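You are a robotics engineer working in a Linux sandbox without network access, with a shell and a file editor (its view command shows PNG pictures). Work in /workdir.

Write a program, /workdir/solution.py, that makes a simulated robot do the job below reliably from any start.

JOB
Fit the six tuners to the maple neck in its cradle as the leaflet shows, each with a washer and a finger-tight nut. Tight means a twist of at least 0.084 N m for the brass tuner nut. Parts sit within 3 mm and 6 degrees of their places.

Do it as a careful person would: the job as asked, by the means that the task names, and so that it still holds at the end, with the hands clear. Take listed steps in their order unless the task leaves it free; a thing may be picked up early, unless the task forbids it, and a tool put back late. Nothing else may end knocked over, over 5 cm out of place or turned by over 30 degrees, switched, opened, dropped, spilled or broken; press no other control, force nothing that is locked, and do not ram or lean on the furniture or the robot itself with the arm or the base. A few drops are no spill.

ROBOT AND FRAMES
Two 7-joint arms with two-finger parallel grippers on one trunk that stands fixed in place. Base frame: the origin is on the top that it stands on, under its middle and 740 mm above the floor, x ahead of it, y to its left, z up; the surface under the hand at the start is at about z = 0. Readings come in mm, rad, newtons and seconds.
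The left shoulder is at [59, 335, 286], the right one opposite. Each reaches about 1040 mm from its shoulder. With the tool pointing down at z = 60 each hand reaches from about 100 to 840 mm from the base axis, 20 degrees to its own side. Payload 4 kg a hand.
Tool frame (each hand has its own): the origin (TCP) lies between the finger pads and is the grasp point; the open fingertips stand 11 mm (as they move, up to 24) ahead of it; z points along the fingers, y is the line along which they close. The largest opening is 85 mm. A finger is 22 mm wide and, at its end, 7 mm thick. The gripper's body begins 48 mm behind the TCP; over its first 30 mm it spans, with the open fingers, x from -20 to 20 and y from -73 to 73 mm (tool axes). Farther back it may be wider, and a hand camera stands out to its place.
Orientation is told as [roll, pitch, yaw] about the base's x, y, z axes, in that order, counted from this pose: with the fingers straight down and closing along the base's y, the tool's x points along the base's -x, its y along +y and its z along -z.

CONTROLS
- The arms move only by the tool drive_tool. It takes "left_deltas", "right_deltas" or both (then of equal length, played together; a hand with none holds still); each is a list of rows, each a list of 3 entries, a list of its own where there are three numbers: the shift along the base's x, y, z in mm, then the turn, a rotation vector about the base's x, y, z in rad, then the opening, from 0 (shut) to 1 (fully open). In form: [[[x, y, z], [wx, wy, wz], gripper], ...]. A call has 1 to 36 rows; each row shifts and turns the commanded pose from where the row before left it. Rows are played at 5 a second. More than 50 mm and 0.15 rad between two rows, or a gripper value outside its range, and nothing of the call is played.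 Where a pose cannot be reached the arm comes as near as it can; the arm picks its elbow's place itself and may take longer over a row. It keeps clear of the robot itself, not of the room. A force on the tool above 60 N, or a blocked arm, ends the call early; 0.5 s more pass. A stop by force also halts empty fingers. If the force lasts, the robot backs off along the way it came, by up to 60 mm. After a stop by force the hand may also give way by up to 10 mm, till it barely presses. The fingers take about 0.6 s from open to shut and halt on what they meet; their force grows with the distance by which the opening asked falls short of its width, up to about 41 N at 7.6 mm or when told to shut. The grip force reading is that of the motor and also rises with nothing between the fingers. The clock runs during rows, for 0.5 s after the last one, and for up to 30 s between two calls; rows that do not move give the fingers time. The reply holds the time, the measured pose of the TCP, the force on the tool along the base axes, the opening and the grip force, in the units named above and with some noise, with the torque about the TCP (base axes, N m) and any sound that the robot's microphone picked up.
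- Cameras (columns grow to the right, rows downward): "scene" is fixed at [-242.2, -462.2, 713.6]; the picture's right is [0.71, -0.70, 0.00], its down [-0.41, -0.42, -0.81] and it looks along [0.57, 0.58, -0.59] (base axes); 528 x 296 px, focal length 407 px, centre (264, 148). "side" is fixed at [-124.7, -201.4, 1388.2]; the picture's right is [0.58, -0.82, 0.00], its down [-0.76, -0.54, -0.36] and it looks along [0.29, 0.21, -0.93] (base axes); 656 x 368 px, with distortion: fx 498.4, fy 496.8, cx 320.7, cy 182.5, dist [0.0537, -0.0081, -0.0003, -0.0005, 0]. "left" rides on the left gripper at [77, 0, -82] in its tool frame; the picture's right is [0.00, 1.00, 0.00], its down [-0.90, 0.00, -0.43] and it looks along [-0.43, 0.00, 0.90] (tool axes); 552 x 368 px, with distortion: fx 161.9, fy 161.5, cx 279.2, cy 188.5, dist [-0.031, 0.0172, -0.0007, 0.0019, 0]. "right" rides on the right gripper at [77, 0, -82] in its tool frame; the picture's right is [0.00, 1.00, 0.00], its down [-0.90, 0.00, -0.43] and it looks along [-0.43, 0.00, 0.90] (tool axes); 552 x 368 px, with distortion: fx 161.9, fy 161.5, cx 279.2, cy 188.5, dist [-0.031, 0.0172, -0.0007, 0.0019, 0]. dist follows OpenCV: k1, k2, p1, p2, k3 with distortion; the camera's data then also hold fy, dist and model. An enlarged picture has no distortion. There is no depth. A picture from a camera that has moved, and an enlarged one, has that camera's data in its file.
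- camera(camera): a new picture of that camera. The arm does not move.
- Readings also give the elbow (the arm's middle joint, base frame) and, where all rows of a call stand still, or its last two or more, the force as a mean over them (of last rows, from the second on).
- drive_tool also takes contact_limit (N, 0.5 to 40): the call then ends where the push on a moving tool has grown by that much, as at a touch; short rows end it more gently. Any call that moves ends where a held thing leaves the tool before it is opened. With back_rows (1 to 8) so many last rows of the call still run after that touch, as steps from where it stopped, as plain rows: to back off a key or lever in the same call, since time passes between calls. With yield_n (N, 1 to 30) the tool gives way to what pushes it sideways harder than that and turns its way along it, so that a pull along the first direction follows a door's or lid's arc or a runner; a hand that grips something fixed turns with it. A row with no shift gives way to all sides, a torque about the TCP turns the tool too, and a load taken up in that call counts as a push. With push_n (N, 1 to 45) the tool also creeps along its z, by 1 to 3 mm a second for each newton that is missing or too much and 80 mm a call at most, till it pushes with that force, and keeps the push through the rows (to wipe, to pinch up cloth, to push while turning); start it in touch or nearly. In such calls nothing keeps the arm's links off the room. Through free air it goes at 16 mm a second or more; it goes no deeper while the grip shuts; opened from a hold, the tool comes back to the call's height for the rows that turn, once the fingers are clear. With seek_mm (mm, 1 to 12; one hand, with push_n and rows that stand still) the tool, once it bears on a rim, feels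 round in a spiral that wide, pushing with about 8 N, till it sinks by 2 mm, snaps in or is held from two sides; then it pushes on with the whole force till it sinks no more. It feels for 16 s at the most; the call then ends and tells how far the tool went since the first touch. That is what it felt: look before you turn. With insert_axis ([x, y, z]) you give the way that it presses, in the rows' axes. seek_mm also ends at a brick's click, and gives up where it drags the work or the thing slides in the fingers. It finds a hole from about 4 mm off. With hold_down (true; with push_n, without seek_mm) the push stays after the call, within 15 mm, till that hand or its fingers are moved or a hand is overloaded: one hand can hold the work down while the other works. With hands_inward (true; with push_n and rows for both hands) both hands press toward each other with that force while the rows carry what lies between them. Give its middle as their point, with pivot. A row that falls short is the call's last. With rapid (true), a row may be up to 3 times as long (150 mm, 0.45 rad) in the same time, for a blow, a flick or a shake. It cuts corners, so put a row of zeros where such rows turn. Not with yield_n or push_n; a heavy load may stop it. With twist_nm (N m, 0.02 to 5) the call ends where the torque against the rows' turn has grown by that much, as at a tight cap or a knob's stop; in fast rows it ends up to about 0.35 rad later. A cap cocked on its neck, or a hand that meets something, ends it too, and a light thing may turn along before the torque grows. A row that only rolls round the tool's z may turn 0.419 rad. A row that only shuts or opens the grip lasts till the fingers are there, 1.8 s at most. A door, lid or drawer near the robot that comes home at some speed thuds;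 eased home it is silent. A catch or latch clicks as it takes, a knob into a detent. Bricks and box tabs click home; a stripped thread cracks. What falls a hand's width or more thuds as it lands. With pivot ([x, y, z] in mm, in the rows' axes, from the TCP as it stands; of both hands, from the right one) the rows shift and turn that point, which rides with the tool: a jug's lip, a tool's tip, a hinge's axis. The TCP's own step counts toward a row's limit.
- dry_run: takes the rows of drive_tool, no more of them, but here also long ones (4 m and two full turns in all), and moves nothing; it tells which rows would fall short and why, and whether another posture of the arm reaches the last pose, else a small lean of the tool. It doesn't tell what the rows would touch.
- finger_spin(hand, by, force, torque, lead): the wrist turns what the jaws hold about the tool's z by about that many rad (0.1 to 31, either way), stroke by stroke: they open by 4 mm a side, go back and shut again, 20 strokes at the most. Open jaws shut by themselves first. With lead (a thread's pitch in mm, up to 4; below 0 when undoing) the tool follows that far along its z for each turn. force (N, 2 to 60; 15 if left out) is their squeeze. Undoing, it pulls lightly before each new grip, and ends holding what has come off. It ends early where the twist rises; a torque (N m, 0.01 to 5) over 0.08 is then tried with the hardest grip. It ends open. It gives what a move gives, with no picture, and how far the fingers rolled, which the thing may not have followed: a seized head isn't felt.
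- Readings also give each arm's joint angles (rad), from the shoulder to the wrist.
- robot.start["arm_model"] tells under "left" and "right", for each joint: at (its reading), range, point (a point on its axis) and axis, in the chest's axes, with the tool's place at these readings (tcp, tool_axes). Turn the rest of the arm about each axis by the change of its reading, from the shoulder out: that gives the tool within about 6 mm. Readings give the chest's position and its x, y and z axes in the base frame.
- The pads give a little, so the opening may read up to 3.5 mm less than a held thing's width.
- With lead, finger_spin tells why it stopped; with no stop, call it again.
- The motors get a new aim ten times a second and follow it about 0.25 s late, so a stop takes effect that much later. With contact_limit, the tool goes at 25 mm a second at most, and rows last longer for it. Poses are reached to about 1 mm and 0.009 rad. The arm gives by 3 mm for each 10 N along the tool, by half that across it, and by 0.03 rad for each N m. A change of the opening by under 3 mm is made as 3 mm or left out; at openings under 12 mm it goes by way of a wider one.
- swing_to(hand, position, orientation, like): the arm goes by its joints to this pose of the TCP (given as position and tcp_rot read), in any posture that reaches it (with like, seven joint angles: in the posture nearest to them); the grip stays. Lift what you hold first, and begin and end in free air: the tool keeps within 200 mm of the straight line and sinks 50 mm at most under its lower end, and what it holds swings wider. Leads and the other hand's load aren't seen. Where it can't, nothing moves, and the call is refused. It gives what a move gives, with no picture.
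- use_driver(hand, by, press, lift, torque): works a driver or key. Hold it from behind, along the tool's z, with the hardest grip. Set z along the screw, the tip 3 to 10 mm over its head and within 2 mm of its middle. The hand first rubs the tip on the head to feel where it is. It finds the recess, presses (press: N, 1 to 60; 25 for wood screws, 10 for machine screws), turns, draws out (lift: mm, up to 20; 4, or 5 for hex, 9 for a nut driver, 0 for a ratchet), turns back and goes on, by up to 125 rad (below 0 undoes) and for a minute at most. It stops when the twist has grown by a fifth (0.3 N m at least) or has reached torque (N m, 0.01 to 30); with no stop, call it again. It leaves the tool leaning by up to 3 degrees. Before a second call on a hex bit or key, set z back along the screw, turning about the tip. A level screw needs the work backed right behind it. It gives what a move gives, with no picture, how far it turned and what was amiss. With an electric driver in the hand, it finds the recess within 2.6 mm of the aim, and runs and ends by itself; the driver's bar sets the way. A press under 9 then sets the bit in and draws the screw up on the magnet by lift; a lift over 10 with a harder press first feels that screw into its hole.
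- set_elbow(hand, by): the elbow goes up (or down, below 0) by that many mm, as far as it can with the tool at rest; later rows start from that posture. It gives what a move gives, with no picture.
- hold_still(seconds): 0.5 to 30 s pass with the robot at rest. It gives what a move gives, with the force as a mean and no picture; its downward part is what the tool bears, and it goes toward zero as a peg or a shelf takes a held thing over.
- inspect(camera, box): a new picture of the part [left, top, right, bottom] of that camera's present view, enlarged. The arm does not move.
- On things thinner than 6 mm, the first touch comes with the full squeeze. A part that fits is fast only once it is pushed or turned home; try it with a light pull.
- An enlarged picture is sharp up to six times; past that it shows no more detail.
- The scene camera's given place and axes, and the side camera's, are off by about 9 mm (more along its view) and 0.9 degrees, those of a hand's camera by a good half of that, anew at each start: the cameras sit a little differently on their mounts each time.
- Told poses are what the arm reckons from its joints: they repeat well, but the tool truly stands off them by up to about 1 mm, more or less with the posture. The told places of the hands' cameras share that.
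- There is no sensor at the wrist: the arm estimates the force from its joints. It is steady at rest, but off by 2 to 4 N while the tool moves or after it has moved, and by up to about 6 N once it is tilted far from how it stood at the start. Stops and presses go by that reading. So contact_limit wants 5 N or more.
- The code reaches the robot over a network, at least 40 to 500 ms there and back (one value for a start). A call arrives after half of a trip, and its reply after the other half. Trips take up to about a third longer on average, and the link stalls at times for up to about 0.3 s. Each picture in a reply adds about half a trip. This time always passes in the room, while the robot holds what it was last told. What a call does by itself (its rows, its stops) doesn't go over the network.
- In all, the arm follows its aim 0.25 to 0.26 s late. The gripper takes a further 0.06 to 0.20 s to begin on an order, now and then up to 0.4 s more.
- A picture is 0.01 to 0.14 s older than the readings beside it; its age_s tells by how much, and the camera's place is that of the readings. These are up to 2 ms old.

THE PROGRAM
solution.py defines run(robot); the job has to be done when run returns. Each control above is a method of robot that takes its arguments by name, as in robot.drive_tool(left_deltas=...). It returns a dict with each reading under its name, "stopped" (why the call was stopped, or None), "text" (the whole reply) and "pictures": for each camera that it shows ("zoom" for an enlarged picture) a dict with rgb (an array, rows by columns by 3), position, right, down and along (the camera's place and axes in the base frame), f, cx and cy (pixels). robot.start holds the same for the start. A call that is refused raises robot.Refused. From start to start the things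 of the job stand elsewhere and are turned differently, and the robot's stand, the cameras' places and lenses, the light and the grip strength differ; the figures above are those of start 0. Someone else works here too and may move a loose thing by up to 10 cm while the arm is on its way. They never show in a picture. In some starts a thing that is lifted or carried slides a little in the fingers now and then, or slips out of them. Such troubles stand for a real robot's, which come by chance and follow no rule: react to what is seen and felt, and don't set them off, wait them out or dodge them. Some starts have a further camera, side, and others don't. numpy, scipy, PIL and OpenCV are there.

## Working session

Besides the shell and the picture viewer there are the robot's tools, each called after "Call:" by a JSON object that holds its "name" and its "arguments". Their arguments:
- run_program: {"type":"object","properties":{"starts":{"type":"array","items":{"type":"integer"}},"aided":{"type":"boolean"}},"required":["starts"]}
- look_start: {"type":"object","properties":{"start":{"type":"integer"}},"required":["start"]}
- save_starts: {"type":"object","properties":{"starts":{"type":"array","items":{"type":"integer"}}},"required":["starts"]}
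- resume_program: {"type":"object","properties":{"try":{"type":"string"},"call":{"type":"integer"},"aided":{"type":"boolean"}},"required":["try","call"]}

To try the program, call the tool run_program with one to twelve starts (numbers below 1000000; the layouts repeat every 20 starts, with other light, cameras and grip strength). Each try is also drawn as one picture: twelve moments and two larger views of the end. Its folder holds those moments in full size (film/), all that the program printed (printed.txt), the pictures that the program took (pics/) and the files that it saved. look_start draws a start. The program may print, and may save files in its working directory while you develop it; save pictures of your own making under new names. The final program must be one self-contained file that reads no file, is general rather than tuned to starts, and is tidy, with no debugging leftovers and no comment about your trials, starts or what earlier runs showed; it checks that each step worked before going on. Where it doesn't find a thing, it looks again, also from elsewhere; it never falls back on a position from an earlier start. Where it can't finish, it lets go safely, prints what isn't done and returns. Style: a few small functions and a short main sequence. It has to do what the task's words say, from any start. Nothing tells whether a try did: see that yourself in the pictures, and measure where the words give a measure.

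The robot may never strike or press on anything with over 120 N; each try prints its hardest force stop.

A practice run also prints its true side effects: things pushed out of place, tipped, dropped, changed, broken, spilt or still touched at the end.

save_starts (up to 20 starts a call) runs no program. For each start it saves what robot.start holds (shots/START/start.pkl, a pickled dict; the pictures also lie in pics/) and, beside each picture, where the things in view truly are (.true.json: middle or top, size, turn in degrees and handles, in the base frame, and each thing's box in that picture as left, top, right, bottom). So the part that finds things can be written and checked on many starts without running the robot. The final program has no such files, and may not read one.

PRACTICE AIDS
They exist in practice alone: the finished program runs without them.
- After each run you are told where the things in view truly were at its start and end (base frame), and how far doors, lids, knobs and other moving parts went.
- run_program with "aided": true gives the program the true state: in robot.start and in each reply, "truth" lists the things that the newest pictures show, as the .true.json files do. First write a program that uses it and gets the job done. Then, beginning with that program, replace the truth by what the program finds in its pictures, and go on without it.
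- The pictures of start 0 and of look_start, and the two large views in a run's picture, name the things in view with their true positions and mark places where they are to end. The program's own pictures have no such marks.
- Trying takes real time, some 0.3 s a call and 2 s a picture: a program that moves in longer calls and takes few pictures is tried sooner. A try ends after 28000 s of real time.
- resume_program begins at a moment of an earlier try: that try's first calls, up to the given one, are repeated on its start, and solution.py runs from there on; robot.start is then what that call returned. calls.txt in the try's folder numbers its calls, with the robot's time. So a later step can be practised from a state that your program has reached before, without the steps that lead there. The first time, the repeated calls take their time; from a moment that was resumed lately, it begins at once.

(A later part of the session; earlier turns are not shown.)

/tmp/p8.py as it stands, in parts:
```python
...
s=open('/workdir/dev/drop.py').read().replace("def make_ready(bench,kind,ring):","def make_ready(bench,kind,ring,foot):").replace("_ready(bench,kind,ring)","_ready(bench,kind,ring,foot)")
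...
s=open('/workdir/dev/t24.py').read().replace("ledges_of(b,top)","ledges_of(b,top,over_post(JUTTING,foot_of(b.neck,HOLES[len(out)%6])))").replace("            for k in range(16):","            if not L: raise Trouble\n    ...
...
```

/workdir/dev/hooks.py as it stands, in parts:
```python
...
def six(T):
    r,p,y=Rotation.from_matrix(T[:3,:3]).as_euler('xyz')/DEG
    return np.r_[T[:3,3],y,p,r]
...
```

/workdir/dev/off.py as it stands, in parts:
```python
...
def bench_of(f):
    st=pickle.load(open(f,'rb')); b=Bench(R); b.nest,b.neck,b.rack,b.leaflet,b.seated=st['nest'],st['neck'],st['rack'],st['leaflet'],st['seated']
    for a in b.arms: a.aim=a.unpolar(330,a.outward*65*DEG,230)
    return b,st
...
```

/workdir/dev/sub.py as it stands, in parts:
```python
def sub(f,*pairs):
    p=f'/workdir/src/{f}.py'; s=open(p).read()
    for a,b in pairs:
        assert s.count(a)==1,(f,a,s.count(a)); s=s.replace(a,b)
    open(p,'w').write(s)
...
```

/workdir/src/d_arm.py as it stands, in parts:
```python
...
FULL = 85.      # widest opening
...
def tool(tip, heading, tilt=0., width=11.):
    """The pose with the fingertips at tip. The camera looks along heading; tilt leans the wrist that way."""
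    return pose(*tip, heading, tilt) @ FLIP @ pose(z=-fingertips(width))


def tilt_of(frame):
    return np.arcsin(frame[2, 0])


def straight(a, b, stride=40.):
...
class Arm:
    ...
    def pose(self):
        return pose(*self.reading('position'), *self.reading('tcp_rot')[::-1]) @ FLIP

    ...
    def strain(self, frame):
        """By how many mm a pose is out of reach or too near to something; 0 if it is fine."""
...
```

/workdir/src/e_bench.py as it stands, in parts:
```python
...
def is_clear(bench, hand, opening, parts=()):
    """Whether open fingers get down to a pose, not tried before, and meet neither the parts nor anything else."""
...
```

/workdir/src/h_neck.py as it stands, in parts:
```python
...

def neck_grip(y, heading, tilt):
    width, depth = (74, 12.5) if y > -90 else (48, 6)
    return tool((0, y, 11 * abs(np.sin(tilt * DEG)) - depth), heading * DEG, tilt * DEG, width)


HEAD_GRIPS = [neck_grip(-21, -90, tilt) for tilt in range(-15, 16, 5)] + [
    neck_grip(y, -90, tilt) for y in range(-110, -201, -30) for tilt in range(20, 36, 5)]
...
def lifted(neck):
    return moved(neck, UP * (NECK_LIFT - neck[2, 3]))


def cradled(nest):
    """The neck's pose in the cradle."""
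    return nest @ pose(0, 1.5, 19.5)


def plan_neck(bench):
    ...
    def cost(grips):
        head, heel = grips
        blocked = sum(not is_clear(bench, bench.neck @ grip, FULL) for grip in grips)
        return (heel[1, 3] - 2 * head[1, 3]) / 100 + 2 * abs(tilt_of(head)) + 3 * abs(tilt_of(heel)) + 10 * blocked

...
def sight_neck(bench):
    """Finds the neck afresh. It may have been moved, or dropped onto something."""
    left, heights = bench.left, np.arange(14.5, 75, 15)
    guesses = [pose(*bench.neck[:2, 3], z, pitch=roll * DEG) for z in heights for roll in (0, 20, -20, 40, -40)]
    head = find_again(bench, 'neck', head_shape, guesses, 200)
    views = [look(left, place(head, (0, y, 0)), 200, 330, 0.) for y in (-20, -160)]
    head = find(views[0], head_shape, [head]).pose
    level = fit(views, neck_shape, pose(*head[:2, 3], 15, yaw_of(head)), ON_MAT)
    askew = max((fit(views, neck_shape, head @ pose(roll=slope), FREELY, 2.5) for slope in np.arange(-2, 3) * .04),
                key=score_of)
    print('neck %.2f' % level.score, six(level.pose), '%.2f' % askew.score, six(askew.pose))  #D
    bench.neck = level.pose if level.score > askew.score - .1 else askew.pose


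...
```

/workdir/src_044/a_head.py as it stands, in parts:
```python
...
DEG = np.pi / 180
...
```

```bash
cd /workdir; cat src/k_tighten.py src/m_main.py; cat dev/hooks.py dev/droptuner.py dev/drop.py dev/build.py; ls dev | tr '\n' ' '
```

```text
# ---------------------------------------------------------------- tightening

SIXTH = 60 * DEG
PITCH = 1.


class Spanner:
    """A hand that works a nut. It swings clockwise about the post, from its start through its stroke."""

    def __init__(self, arm, seat, heading, tilt, stroke):
        self.arm, self.seat, self.stroke, self.angle = arm, seat, stroke, 0.
        self.start = tool((0, 0, -4.8), heading, tilt, NUTS.size)

    def at(self, angle, sink=0.):
        return self.seat @ pose(z=-sink, yaw=-angle) @ self.start

    def way(self, a, b, sink=0.):
        shares = np.linspace(0, 1, int(abs(b - a) / .4) + 2)[1:]
        return [self.at(a + share * (b - a), share * sink) for share in shares]

    def fits(self):
        way = self.way(0, self.stroke)
        return not any(map(self.arm.strain, way)) and self.arm.reaches(self.at(0), then=way)

    def rise(self):
        self.arm.opening = NUTS.size + 8
        self.arm.bench.use(self.arm).travel(self.at(self.angle, -25))

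    def straddle(self, nut):
        """Goes down with the open jaws square to the nut's flats."""
        self.angle = (yaw_of(self.start) - yaw_of(nut)) % SIXTH
        self.arm.move(self.at(self.angle, -18))
        if self.arm.feel(self.at(self.angle)) > 2.5:
            raise Trouble('the jaws do not go down round a nut')

    def turn(self, by, opening):
        """Turns the nut on, as far as the stroke allows; gives the jaws' width."""
        end = min(self.angle + by, self.stroke)
        way = self.way(self.angle, end, .3 + PITCH * (end - self.angle) / (2 * np.pi))
        self.arm.opening, self.angle = opening, end
        if self.arm.drive([self.arm.aim] + way, rapid=True, twist_nm=.9):
            raise Trouble('the hand is held up at a nut')
        print('     stroke', self.arm.width, self.arm.reading('finger_force'), self.arm.reading('torque')[2], '%.1f' % (self.arm.pose - self.at(end))[2, 3])  #D
        return self.arm.width

    def back(self):
        """Opens and swings back by whole sixths, to the next pair of flats."""
        begin = (self.angle + 1e-6) % SIXTH
        self.arm.opening = NUTS.size + 8
        self.arm.drive([self.arm.aim] + self.way(self.angle, begin), rapid=True)
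        self.arm.settle(self.at(begin))
        self.angle = begin

    def run_down(self, turns):
        """Spins the nut with a light grip, by so many turns or till the jaws slip on it."""
        for _ in range(int(turns * 2 * np.pi / self.stroke) + 1):
            width = self.turn(self.stroke, NUTS.size - 3)
            self.back()
            if abs(width - NUTS.size) > .9:
                return

    def snug(self):
        """Turns on with the full grip. The nut is tight once its corners force the jaws apart."""
        narrowest = np.inf
        for _ in range(8):
            if self.angle > self.stroke - .01:
                self.back()
                narrowest = np.inf
            if narrowest == np.inf:
                self.arm.grip(0)
                narrowest = self.arm.width
            width = self.turn(20 * DEG, 0)
            if narrowest > NUTS.size - 1.5 and width > narrowest + .9:
                return True
            narrowest = min(narrowest, width)
        return False


def spanner_for(bench, seat):
    """The most upright hand that can work a nut, with its longest stroke."""
    for tilt, sixths, arm, heading in itertools.product(TILTS, (4, 3, 2, 1), bench.arms, HEADINGS):
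        spanner = Spanner(arm, seat, heading, tilt, sixths * SIXTH)
        if not arm.strain(spanner.at(0)) and spanner.fits():
            return spanner
    raise Trouble('a nut is out of reach')


def tighten(bench, hole):
    spanner = spanner_for(bench, foot_of(bench.neck, hole) @ pose(z=NUTS.seat))
    print('  tighten', spanner.arm.side, tsix(spanner.start)[3:5], round(spanner.stroke / DEG))  #D
    tight = False
    for _ in range(8):
        spanner.rise()
        nut, gap = sight_on_post(spanner.arm, NUTS, hole)
        if tight and gap < 1.5:
            return
        spanner.seat = pose(*nut.pose[:2, 3], spanner.seat[2, 3])
        spanner.straddle(nut.pose)
        if gap > 1.2:
            spanner.run_down(gap / PITCH)
        else:
            tight = spanner.snug()
            spanner.arm.grip(NUTS.size + 8)
    raise Trouble('a nut does not get tight')


def fit_nuts(bench):
    fit_rings(bench, NUTS)


def tighten_nuts(bench):
    for hole in HOLES:
        if not any(succeeds(tighten, bench, hole) for _ in range(3)):
            raise Trouble('a nut cannot be tightened')


# ---------------------------------------------------------------- the job

def get_ready(bench):
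    for arm in bench.arms[::-1]:
        for distance in (330, 400, 470):
            arm.park(distance)
            if arm.calibrate():
                break
        else:
            raise Trouble(f'the {arm.side} camera does not show the fingers')
    survey(bench)


def run(robot):
    bench = Bench(robot)
    steps = [('finding the parts', get_ready), ('the tuners', fit_tuners), ('the neck', fit_neck),
             ('the washers', fit_washers), ('the nuts', fit_nuts), ('tightening the nuts', tighten_nuts)]
    while steps and succeeds(steps[0][1], bench):
        save(bench, steps[0][1].__name__)  #D
        steps.pop(0)
    for arm in bench.arms:
        with suppress(Trouble):
            arm.park()
    print('Not done: ' + ', '.join(name for name, _ in steps) if steps else 'All six tuners are fitted.')
# ---- dev hooks
import pickle, time, sys
import warnings; warnings.simplefilter('ignore')
np.set_printoptions(precision=2,suppress=True,linewidth=170)
LOG=[]; T0=time.time()
def six(T):
    r,p,y=Rotation.from_matrix(T[:3,:3]).as_euler('xyz')/DEG
    return np.r_[T[:3,3],y,p,r]
def tsix(T): return six(T@FLIP)
class Spy:
    def __init__(s,robot): s.r=robot; s.start=robot.start; s.Refused=robot.Refused; s.n=0; s.calls=[]
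    def __getattr__(s,name):
        def call(**kw):
            s.n+=1
            try: r=getattr(s.r,name)(**kw)
            except s.Refused as e: print(f'#{s.n} {name} REFUSED',e); raise
            s.calls.append((name,kw,{a:b for a,b in r.items() if a!='pictures'}))
            extra=[l for l in r['text'].split('\n') if not l.startswith(('left_','right_','chest','t:','left joints','right joints'))]
            if name=='dry_run':
                if 'every row' not in r['text']: print(f'#{s.n} dry',r['text'].split('(row')[-1][:60])
            elif name!='inspect' and (VERBOSE or any('changed by as much' not in e for e in extra)):
                hs=[h for h in('left','right') if h+'_deltas' in kw or kw.get('hand')==h] or ['left','right']
                print(f'#{s.n} {name}',{k:(len(v) if 'deltas' in k else v) for k,v in kw.items()},'t',r.get('t'),*[(h[0],r[h+'_position'],r[h+'_tcp_rot'],'F',r[h+'_force'],'T',r[h+'_torque'],'w',r[h+'_gripper_width'],r[h+'_finger_force']) for h in hs if h+'_position' in r],[e.replace('the force on the tool changed by as much as was asked','contact').split('; the commanded')[0] for e in extra])
            return r
        return call
VERBOSE=False
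_view=Arm.view
def _v(self,point,size):
    v=_view(self,point,size); v.n=self.bench.robot.n; v.tool=self.pose; v.width=self.width; v.fits=[]
    LOG.append(dict(n=v.n,jpg=cv2.imencode('.png',np.round(np.exp(v.image)-20).astype('u1'))[1],camera=v.camera,f=v.focal,cx=v.centre[0]+.5,cy=v.centre[1]+.5,free=np.packbits(v.free,1),tool=v.tool,width=v.width,fits=v.fits)); return v
Arm.view=_v
_fit=fit
def fit(views,shape,start,spread,*a,**k):
    s=_fit(views,shape,start,spread,*a,**k)
    for view in views:
      if hasattr(view,'fits') and s.score>.2*(len(view.fits)>3): view.fits.append((s.score,s.pose,shape(view.eye(s.pose)).astype('f4'),shape.__qualname__.split('.')[0],start))
    return s
def dump(spy):
    out=LOG
    pickle.dump(out,open('views.pkl','wb'))
    pickle.dump([(n,k,{a:b for a,b in r.items() if a!='pictures'}) for n,k,r in spy.calls],open('calls.pkl','wb'))
main=run
def run(robot):
    import sys,io
    spy=Spy(robot); t=time.time(); OUT=sys.stdout; sys.stdout=BUF=io.StringIO()
    try: main(spy)
    except Exception:
        import traceback; print(' | '.join(l.strip().split(', in ')[-1] for l in traceback.format_exc().split('\n') if l.startswith('  File') or l[:1].strip()))
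    dump(spy); sys.stdout=OUT; txt=BUF.getvalue(); open('log.txt','w').write(txt); print(*[l[:110] for l in txt.split("\n") if l[:2] in("Se","No","Al","Tr") and "purpose" not in l][-3:],sep='\n'); import resource; print('real',round(time.time()-t),'calls',spy.n,'MB',resource.getrusage(0).ru_maxrss//1024)
import base64
def save(b,name):
    b.robot.hold_still(seconds=.5)
    st=dict(call=b.robot.n+BASE,nest=b.nest,neck=b.neck,rack=b.rack,seated=b.seated,leaflet=b.leaflet,extra=getattr(b,'extra',None),
        loose=[(t.score,t.pose,SIDES[t.shape]) for t in b.loose],
        arms=[dict(side=a.side,model=a.model,joints=a.joints,home=a.home,shoulder=a.shoulder,mount=a.mount,aim=a.aim,opening=a.opening,outward=a.outward,lens={k:(v.shape if k=='rgb' else v) for k,v in a.lens.items()}) for a in b.arms])
    pickle.dump(st,open(f'state_{name}.pkl','wb')); print('saved',name,'call',st['call']); open('log.txt','w').write(sys.stdout.getvalue())
BASE=0
def restore(robot):
    global BASE
    st=pickle.loads(base64.b64decode(STATE)); BASE=st['call']
    b=Bench.__new__(Bench); b.robot=robot; b.readings=robot.start
    for k in('nest','neck','rack','seated','leaflet','extra'): setattr(b,k,st[k])
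    b.loose=[Sighting(s,p,TUNERS[d]) for s,p,d in st['loose']]
    arms=[]
    for d in st['arms']:
        a=Arm.__new__(Arm); a.__dict__.update(OLD[d['side']]); a.__dict__.update(d); a.bench=b; a.lens['rgb']=np.zeros(a.lens['rgb'],'u1'); arms.append(a)
    b.left,b.right=b.arms=tuple(arms); b.latest=b.left; b.tried=[]
    return b
OLD={'left': {'model': {'at': [-0.23213, 0.25918, -0.73286, 1.68704, 0.18099, 1.26519, 2.60298], 'range': [[-3.05433, 3.05433], [-2.19911, 2.19911], [-3.05433, 3.05433], [0.03491, 2.53073], [-3.05433, 3.05433], [-2.04204, 2.04204], [-3.05433, 3.05433]], 'point': [[60.0, 330.0, -128.3], [58.8, 335.2, 0.0], [109.8, 353.8, 203.4], [159.3, 360.7, 407.8], [327.0, 253.1, 346.1], [413.6, 201.1, 314.2], [413.4, 201.0, 146.8]], 'axis': [[0.0, 0.0, -1.0], [-0.23, 0.9732, 0.0], [0.2494, 0.059, 0.9666], [0.4584, 0.8721, -0.1715], [0.8184, -0.4894, -0.3013], [0.5132, 0.8582, 0.0001], [-0.0003, 0.0003, -1.0]], 'slides': [False, False, False, False, False, False, False], 'tcp': [413.4, 201.1, 4.7], 'tool_axes': [[-1.0, 0.0004, 0.0003], [0.0004, 1.0, 0.0003], [-0.0003, 0.0003, -1.0]]}, 'joints': [[60.2, 329.8, 157.5], [59.0, 335.0, 285.8], [110.0, 353.6, 489.20000000000005], [159.5, 360.5, 693.6], [327.2, 252.9, 631.9000000000001], [413.8, 200.9, 600.0], [413.59999999999997, 200.8, 432.6]], 'home': [[-1.0, 0.0, 0.0, 413.3], [0.0, 1.0, 0.0, 201.2], [0.0, 0.0, -1.0, 290.3], [0.0, 0.0, 0.0, 1.0]]}, 'right': {'model': {'at': [0.04381, 0.39078, -0.66567, 1.47079, 0.24278, 1.3631, 2.41903], 'range': [[-3.05433, 3.05433], [-2.19911, 2.19911], [-3.05433, 3.05433], [0.03491, 2.53073], [-3.05433, 3.05433], [-2.04204, 2.04204], [-3.05433, 3.05433]], 'point': [[60.0, -330.0, -128.3], [60.2, -335.4, 0.0], [140.6, -338.2, 194.6], [216.8, -329.9, 390.6], [365.9, -190.1, 349.2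], [443.5, -121.4, 327.4], [443.5, -121.2, 159.9]], 'axis': [[0.0, 0.0, 1.0], [-0.0438, 0.999, 0.0], [-0.3806, -0.0167, -0.9246], [-0.6049, 0.7607, 0.2353], [-0.734, -0.6473, 0.2058], [-0.6614, 0.75, 0.0], [-0.0002, -0.0002, 1.0]], 'slides': [False, False, False, False, False, False, False], 'tcp': [443.5, -121.2, 17.9], 'tool_axes': [[-1.0, -0.0001, -0.0002], [-0.0001, 1.0, 0.0002], [0.0002, 0.0002, -1.0]]}, 'joints': [[60.2, -330.2, 157.5], [60.400000000000006, -335.59999999999997, 285.8], [140.79999999999998, -338.4, 480.4], [217.0, -330.09999999999997, 676.4000000000001], [366.09999999999997, -190.29999999999998, 635.0], [443.7, -121.60000000000001, 613.2], [443.7, -121.4, 445.70000000000005]], 'home': [[-1.0, 0.0, 0.0, 443.6], [0.0, 1.0, 0.0, -121.1], [0.0, 0.0, -1.0, 303.6], [0.0, 0.0, 0.0, 1.0]]}}
for _d in OLD.values(): _d['joints']=np.array(_d['joints']); _d['home']=np.array(_d['home'])
# lets tuners and the neck fall on purpose on their way
TD=[0,1,0,1,0,0,1]; ND=[1]; _seat=seat_tuner; _carry=carry; NC=[0]
def truths(b,name): return [(d['centre'],d['tilt']) for d in b.readings.get('truth',[]) if name in d['name']]
def seat_tuner(arm,shape,held,pocket):
    b=arm.bench
    if TD and TD.pop(0):
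        rng=np.random.default_rng(int(b.nest[0,3]*1000)+b.robot.n)
        path=arm.way(arm.aim,moved(pocket@inv(held),UP*12))[:36]
        rows=arm.rows(path); k=rng.integers(1,len(rows)); rows=rows[:k+3]
        for r in rows[k:]: r[2]=40/85
        b.readings=b.robot.drive_tool(**{arm.side+'_deltas':rows}); arm.opening=40; arm.aim=arm.pose
        raise Trouble('dropped on purpose at %s'%place(inv(b.nest),path[k][:3,3]).round())
    _seat(arm,shape,held,pocket)
def carry(b,neck,goal,stride=25.,**o):
    if ND and apart(neck,goal)>100 and ND.pop(0):
        rng=np.random.default_rng(int(b.nest[0,3]*1000)+b.robot.n)
        way=straight(neck,goal,25); k=rng.integers(len(way)//3,len(way)); _carry(b,neck,way[k]); arm=b.arms[rng.integers(2)]
        arm.grip(85)
        raise Trouble('neck dropped on purpose by %s at %s'%(arm.side,place(inv(b.nest),way[k][:3,3]).round()))
    return _carry(b,neck,goal,stride,**o)
_hunt=hunt
def hunt(b,near,spot,size):
    save(b,'lost%d'%b.robot.n); r=_hunt(b,near,spot,size); m=middle_of(r)
    print('stray',place(inv(b.nest),m)[:2].round(),m.round(),[t for t in truths(b,'side tuner') if norm(np.subtract(t[0],m)[:2])<30]); return r
def main(robot):
    b=Bench(robot)
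    for step in (get_ready,fit_tuners,fit_neck):
        if not succeeds(step,b): print('Not done',step.__name__); return
        save(b,step.__name__)
    print('All done')
# lets some rings fall on purpose on their way to the post
DROPS={'washer':[1,0,1,0,0,0],'nut':[1,1,0,1,1,0]}; _put=put_ring; FRESH=[True]
_ready=make_ready
def make_ready(bench,kind,ring,spares):
    FRESH[0]=any(apart(ring,p)<.01 for p in pegs(bench,kind)); return _ready(bench,kind,ring,spares)
def truth(b,name): 
    return [(d['centre'],d['tilt']) for d in b.readings.get('truth',[]) if name in d['name'] and 'tuner' in d['name']]
def put_ring(arm,kind,held,goal,landmark):
    b=arm.bench
    if FRESH[0] and DROPS[kind.name] and DROPS[kind.name].pop(0):
        rng=np.random.default_rng(int(b.nest[0,3]*1000)+b.robot.n)
        path=arm.way(arm.aim,moved(goal@inv(held),UP*kind.hover))[:36]
        rows=arm.rows(path); k=rng.integers(1,len(rows)); rows=rows[:k+3]
        for r in rows[k:]: r[2]=40/85
        b.readings=b.robot.drive_tool(**{arm.side+'_deltas':rows}); arm.opening=40; arm.aim=arm.pose
        raise Trouble('dropped on purpose at %s'%place(inv(b.nest),path[k][:3,3]).round())
    _put(arm,kind,held,goal,landmark)
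_stray=find_stray
def find_stray(b,kind,near,spares):
    save(b,'lost%d'%b.robot.n); r=_stray(b,kind,near,spares); print('stray',place(inv(b.nest),r[:3,3])[:2].round(),r[:3,3],[t for t in truth(b,kind.name) if norm(np.subtract(t[0],r[:3,3])[:2])<15]); return r
import glob,sys,base64,pickle
def text(extra=(),final=False):
    out=''.join(open(f).read() for f in sorted(glob.glob('/workdir/src/*.py')))
    keep,drop=('  #F','  #D') if final else ('  #D','  #F')
    out='\n'.join(l[:-4] if l.endswith(keep) else l for l in out.split('\n') if not l.endswith(drop))
    for f in extra:
        if f.endswith('.pkl'):
            raw=open(f,'rb').read(); out+='\nSTATE=%r\n'%base64.b64encode(raw); print('resume at call',pickle.loads(raw)['call'])
        else: out+='\n'+open(f).read()
    return out
if __name__=='__main__':
    open('/workdir/solution.py','w').write((text(final=True) if sys.argv[1:]==['final'] else text(sys.argv[1:])).rstrip()+'\n')
brief.sh build.py calls.py core.py drop.py droptuner.py e1.py e10.py e11.py e12.py e13.py e14.py e15.py e2.py e3.py e4.py e5.py e6.py e7.py e8.py e9.py fing.py fitlib.py geo.py hooks.py logview.py m1.py m2.py mkset.py mont.py nestfit.pkl nestfit.py off.py poses1.pkl scores.py set1.pkl short.sh show.py slips.py sub.py t1.py t10.py t11.py t12.py t13.py t14.py t15.py t16.py t17.py t18.py t19.py t2.py t20.py t21.py t22.py t23.py t24.py t25.py t26.py t27.py t28.py t29.py t3.py t30.py t31.py t32.py t33.py t34.py t35.py t36.py t4.py t40.py t41.py t42.py t43.py t44.py t45.py t46.py t47.py t48.py t5.py t6.py t7.py t8.py t9.py xlib.py 
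```

```bash
cd /workdir; cat dev/sub.py dev/off.py dev/t47.py dev/t48.py dev/brief.sh | cut -c1-220
```

```text
def sub(f,*pairs):
    p=f'/workdir/src/{f}.py'; s=open(p).read()
    for a,b in pairs:
        assert s.count(a)==1,(f,a,s.count(a)); s=s.replace(a,b)
    open(p,'w').write(s)
def between(f,a,b,new):
    p=f'/workdir/src/{f}.py'; s=open(p).read()
    i=s.index(a); j=s.index(b,i) if b else len(s)
    open(p,'w').write(s[:i]+new+s[j:])
from core import *
import re
class R: start=pickle.load(open('/workdir/shots/0/start.pkl','rb')); Refused=Exception
Arm.rehearse=lambda self,ways: True
Bench.use=lambda self,arm: arm
def bench_of(f):
    st=pickle.load(open(f,'rb')); b=Bench(R); b.nest,b.neck,b.rack,b.leaflet,b.seated=st['nest'],st['neck'],st['rack'],st['leaflet'],st['seated']
    for a in b.arms: a.aim=a.unpolar(330,a.outward*65*DEG,230)
    return b,st
def truths(run,kind):
    return [(np.array(eval(re.search(r'\[.*?\]',l).group())),int(l.split(']')[1].split()[0])) for l in open(f'/workdir/runs/{run}/log.txt') if l.startswith('TRUTH '+kind)]
RUNS=[f.split('/')[3] for f in sorted(glob.glob('/workdir/runs/034_start*/state_dropped.pkl'))]
from off import *
# do the neck's grips stay the same in the plain layouts, and what of the fallen necks
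for f in sorted(glob.glob('/workdir/runs/04[34]_start*/state_fit_tuners.pkl'))+sorted(glob.glob('/workdir/runs/039_start*/state_fit_tuners.pkl')):
    b,st=bench_of(f); t=time.time(); g=plan_neck(b)
    print(f.split('/')[3],[(round(x[1,3]),round(tilt_of(x)/DEG),is_clear(b,b.neck@x,FULL)) for x in g],'%.1f'%(time.time()-t),end=' | ')
print()
V={v.n:v for v in views('044_start5')}
b,st=bench_of('/workdir/runs/044_start5/state_fit_tuners.pkl')
G=[pose(b.nest[0,3]+46,b.nest[1,3]-9,z,pitch=roll*DEG) for z in np.arange(14.5,75,15) for roll in (0,20,-20,40,-40)]
t=time.time(); r=max((find(V[328],head_shape,turned(g,np.arange(-42,43,1.5)),125,ON_MAT) for g in G),key=score_of); print(r.score,six(r.pose),time.time()-t)
s=find(V[330],head_shape,turned(r.pose,(-1,0,1)),50,2*FREELY); print(s.score,six(s.pose))
b.neck=s.pose; g=plan_neck(b); print([(round(x[1,3]),round(tilt_of(x)/DEG),is_clear(b,b.neck@x,FULL)) for x in g])
b,st=bench_of('/workdir/runs/044_start14/state_fit_tuners.pkl'); b.neck=pose(241.25,612.33,33.13,0,.01,-.01); g=plan_neck(b); print([(round(x[1,3]),round(tilt_of(x)/DEG),is_clear(b,b.neck@x,FULL)) for x in g])
from off import *
b,st=bench_of('/workdir/runs/044_start14/state_fit_tuners.pkl'); b.neck=pose(241.25,612.33,33.13,0,.01,-.01)
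stops = [b.neck, *straight(lifted(b.neck), lifted(cradled(b.nest)), 60), cradled(b.nest)]
print([(round(g[1,3]),round(tilt_of(g)/DEG),bool(is_clear(b,b.neck@g,FULL)),round(sum(b.left.strain(s@g) for s in stops))) for g in HEAD_GRIPS])
b,st=bench_of('/workdir/runs/039_start10/state_fit_tuners.pkl'); print(six(b.neck),six(b.rack),b.leaflet)
V={v.n:v for v in views('044_start5')}
C=pickle.load(open('/workdir/runs/044_start5/calls.pkl','rb')); print([d for d in C[329][2]['truth'] if 'neck' in d['name']])
ims=[]
for roll in (20,28,36):
  for z in (25,33,41):
    s=find(V[330],head_shape,turned(pose(320,238,z,-1*DEG,roll*DEG),(-1,0,1)),50,2*FREELY); print(roll,z,'%.2f'%s.score,six(s.pose)); ims.append(s)
s=max(ims,key=score_of); s2=fit([V[330],V[326]],head_shape,s.pose,2*FREELY,2.5); print(s2.score,six(s2.pose))
mont([draw(V[n],[s2],1.4) for n in (330,326)],'/workdir/view/a.png',2,1)
grep -v '^#\|^    \[\|   neck 0\|on post 0\.[012]\|^saved\|stroke' runs/$1/log.txt | sed 's/  */ /g; s/\(\.[0-9][0-9]\)[0-9]*/\1/g; s/ 0\. 0\. 0\. \]/]/g; s/^UNWIND.*/ UNW/' | awk '/^ /{printf "%s |", $0; next} {print ""
```

```bash
cd /workdir/dev; cat > t49.py <<'E'
from off import *
b,st=bench_of('/workdir/runs/044_start14/state_fit_tuners.pkl'); b.neck=pose(241.25,612.33,33.13,0,.01,-.01)
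stops = [b.neck, *straight(lifted(b.neck), lifted(cradled(b.nest)), 60), cradled(b.nest)]
G=[neck_grip(y,-90,t) for y in range(-110,-201,-30) for t in range(-15,36,10)]
print([(round(g[1,3]),round(tilt_of(g)/DEG),bool(is_clear(b,b.neck@g,FULL)),round(sum(b.left.strain(s@g) for s in stops))) for g in G])
print(six(b.nest))
E
python3 t49.py; sh brief.sh 044_start14 300 2>/dev/null | tail -5; cd ..; sh dev/brief.sh 044_start14 400 | tail -8
```

```text
[(-105, -15, True, 0), (-108, -5, True, 29), (-112, 5, True, 156), (-115, 15, True, 411), (-119, 25, True, 613), (-122, 35, True, 666), (-135, -15, True, 8), (-138, -5, True, 72), (-142, 5, True, 276), (-145, 15, True, 499), (-149, 25, True, 613), (-152, 35, True, 559), (-165, -15, True, 39), (-168, -5, True, 153), (-172, 5, True, 387), (-175, 15, True, 549), (-179, 25, True, 558), (-182, 35, True, 441), (-195, -15, True, 85), (-198, -5, True, 273), (-202, 5, True, 475), (-205, 15, True, 549), (-209, 25, True, 471), (-212, 35, True, 317)]
[156.51 595.18  20.    -0.1    0.     0.  ]
neck 0.25 [243.13 613.03 15. -0.79 0. 0. ] 0.87 [240.91 612.56 33.06 -0.15 0.96 -0.56] grips [ -0. -21. 1.9 -90. -0. 0. ] [ -0. -440. 14.89 -90. -0. 0. ] | nest 0.70 [ 0.76 0.54 0.47 -0.06 0. 0. ] | neck near 0.89 [ 0.39 0.66 0.01 -0.02 0. 0. ] |
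Setback: the fingers met something beside the neck. set 0.38 0.13 [ 0.36 0.29 -0.45 0.38 0.01 -0.16] | again 0.79 0.90 [241.33 613.6 33.21 -0.13 0.88 -0.65] |
neck 0.24 [240.66 612.88 15. 0.17 0. 0. ] 0.84 [241.17 612.55 32.89 -0.2 1.38 -0.66] grips [ -0. -21. 1.9 -90. -0. 0. ] [ -0. -440. 14.89 -90. -0. 0. ] | nest 0.70 [ 0.64 0.2 0.45 -0.13 0. 0. ] | neck near 0.90 [ 0.32 0.37 0.04 0.05 0. -0. ] |
Setback: the fingers met something beside the neck. set 0.37 0.28 [ 0.72 0.34 -0.74 0.33 0.11 -0.09] | again 0.79 0.90 [241.24 613.51 32.73 -0.21 1.34 -0.67] |
neck 0.25 [243.02 612.62 15. -0.83 0. 0. ] 0.87 [240.95 612.66 32.83 -0.21 1.24 -0.67] grips [ -0. -21. 1.9 -90. -0. 0. ] [ -0. -440. 14.89 -90. -0. 0. ] | nest 0.70 [ 0.63 0.27 0.54 -0.07 0. 0. ] | neck near 0.89 [ 0.43 0.52 -0.15 0.05 0. 0. ] |
Setback: the fingers met something beside the neck. set 0.38 0.25 [ 0.68 0.09 0.15 0.27 -0.03 -0.21] |
Setback: the neck cannot be brought into the cradle.
Not done fit_neck
```

```bash
cd /workdir/dev; python3 t47.py 2>&1 | head -1 | sed 's/ [0-9]\.[0-9] |/|/g; s/np\.//g' > /tmp/before.txt; python3 - <<'E'
from sub import *
sub('h_neck',
("""def neck_grip(y, heading, tilt):
    width, depth = (74, 12.5) if y > -90 else (48, 6)
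    return tool((0, y, 11 * abs(np.sin(tilt * DEG)) - depth), heading * DEG, tilt * DEG, width)
""","""def neck_grip(y, heading, tilt, depth=6.):
    return tool((0, y, 11 * abs(np.sin(tilt * DEG)) - depth), heading * DEG, tilt * DEG, 74 if y > -90 else 48)
"""),
("[neck_grip(-21, -90, tilt) for tilt in range(-15, 16, 5)]","[neck_grip(-21, -90, tilt, depth) for tilt in range(-15, 16, 5) for depth in (12.5, 6)]"),
("for roll in (0, 20, -20, 40, -40)]","for roll in (0, 14, -14, 28, -28, 42, -42)]"))
E
python3 t47.py 2>&1 | sed 's/ [0-9]\.[0-9] |/|/g; s/np\.//g' > /tmp/after.txt; head -1 /tmp/after.txt | diff - /tmp/before.txt | cut -c1-1500; tail -n +2 /tmp/after.txt
```

```text
1c1
< 043_start0 [(-117, 20, True), (-400, 0, True)]| 043_start1 [(-21, 0, True), (-440, 0, True)]| 043_start12 [(-117, 20, True), (-400, 0, True)]| 043_start13 [(-21, 0, True), (-440, 0, True)]| 043_start16 [(-21, 0, True), (-440, 0, True)]| 043_start4 [(-21, 0, True), (-440, 0, True)]| 043_start6 [(-117, 20, True), (-440, 0, True)]| 044_start11 [(-24, 10, True), (-396, 12, True)]| 044_start14 [(-21, 0, True), (-440, 0, True)]| 044_start2 [(-20, -5, True), (-440, 0, True)]| 044_start5 [(-24, 10, True), (-440, 0, True)]| 039_start0 [(-117, 20, True), (-400, 0, True)]| 039_start10 [(-21, 0, True), (-440, 0, False_)]| 039_start11 [(-24, 10, True), (-396, 12, True)]| 039_start12 [(-117, 20, True), (-400, 0, True)]| 039_start15 [(-117, 20, True), (-440, 0, True)]| 039_start16 [(-21, 0, True), (-440, 0, True)]| 039_start19 [(-117, 20, True), (-400, 0, True)]| 039_start3 [(-24, 10, True), (-360, 0, True)]| 039_start8 [(-117, 20, True), (-400, 0, True)]| 039_start9 [(-117, 20, True), (-400, 0, True)]| 
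---
> 043_start0 [(-117, 20, True), (-400, 0, True)]| 043_start1 [(-21, 0, True), (-440, 0, True)]| 043_start12 [(-117, 20, True), (-400, 0, True)]| 043_start13 [(-21, 0, True), (-440, 0, True)]| 043_start16 [(-21, 0, True), (-440, 0, True)]| 043_start4 [(-21, 0, True), (-440, 0, True)]| 043_start6 [(-117, 20, True), (-440, 0, True)]| 044_start11 [(-24, 10, True), (-396, 12, True)]| 044_start14 [(-21, 0, True), (-440, 0, True)]| 044_start2 [(-18, -10, True), (-440, 0, True)]| 044_start5 [(-24, 10, True), (-440, 0, True)]| 039_start0 [(-117, 20, True), (-400, 0, True)]| 039_start10 [(-21, 0, True), (-440, 0, False_)]| 039_start11 [(-24, 10, True), (-396, 12, True)]| 039_start12 [(-117, 20, True), (-400, 0, True)]| 039_start15 [(-117, 20, True), (-440, 0, True)]| 039_start16 [(-21, 0, True), (-440, 0, True)]| 039_start19 [(-117, 20, True), (-400, 0, True)]| 039_start3 [(-24, 10, True), (-360, 0, True)]| 039_start8 [(-117, 20, True), (-400, 0, True)]| 039_start9 [(-117, 20, True), (-400, 0, True)]| 
0.45093167071895646 [320.11 238.3   29.86  -1.22  20.     0.09] 3.011969566345215
0.40856497079893217 [320.   238.18  35.95  -1.58  22.19  -1.99]
[(-117, 20, True), (-440, 0, True)]
[(-21, 0, True), (-440, 0, True)]
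```

```bash
cd /workdir/dev; python3 - <<'E'
from sub import *
sub('h_neck',
("return (heel[1, 3] - 2 * head[1, 3]) / 100 + 2 * abs(tilt_of(head)) + 3 * abs(tilt_of(heel)) + 10 * blocked",
 "leaning = 2 * abs(tilt_of(head)) + 3 * abs(tilt_of(heel))\n        return (heel[1, 3] - 2 * head[1, 3] + 10 * head[2, 3]) / 100 + leaning + 10 * blocked"))
E
python3 t47.py 2>&1 | sed 's/ [0-9]\.[0-9] |/|/g; s/np\.//g' > /tmp/after.txt; head -1 /tmp/after.txt | diff - /tmp/before.txt | wc -l; cd ..; python3 dev/build.py dev/hooks.py dev/droptuner.py; python3 -c "import solution"
```

```text
0
```

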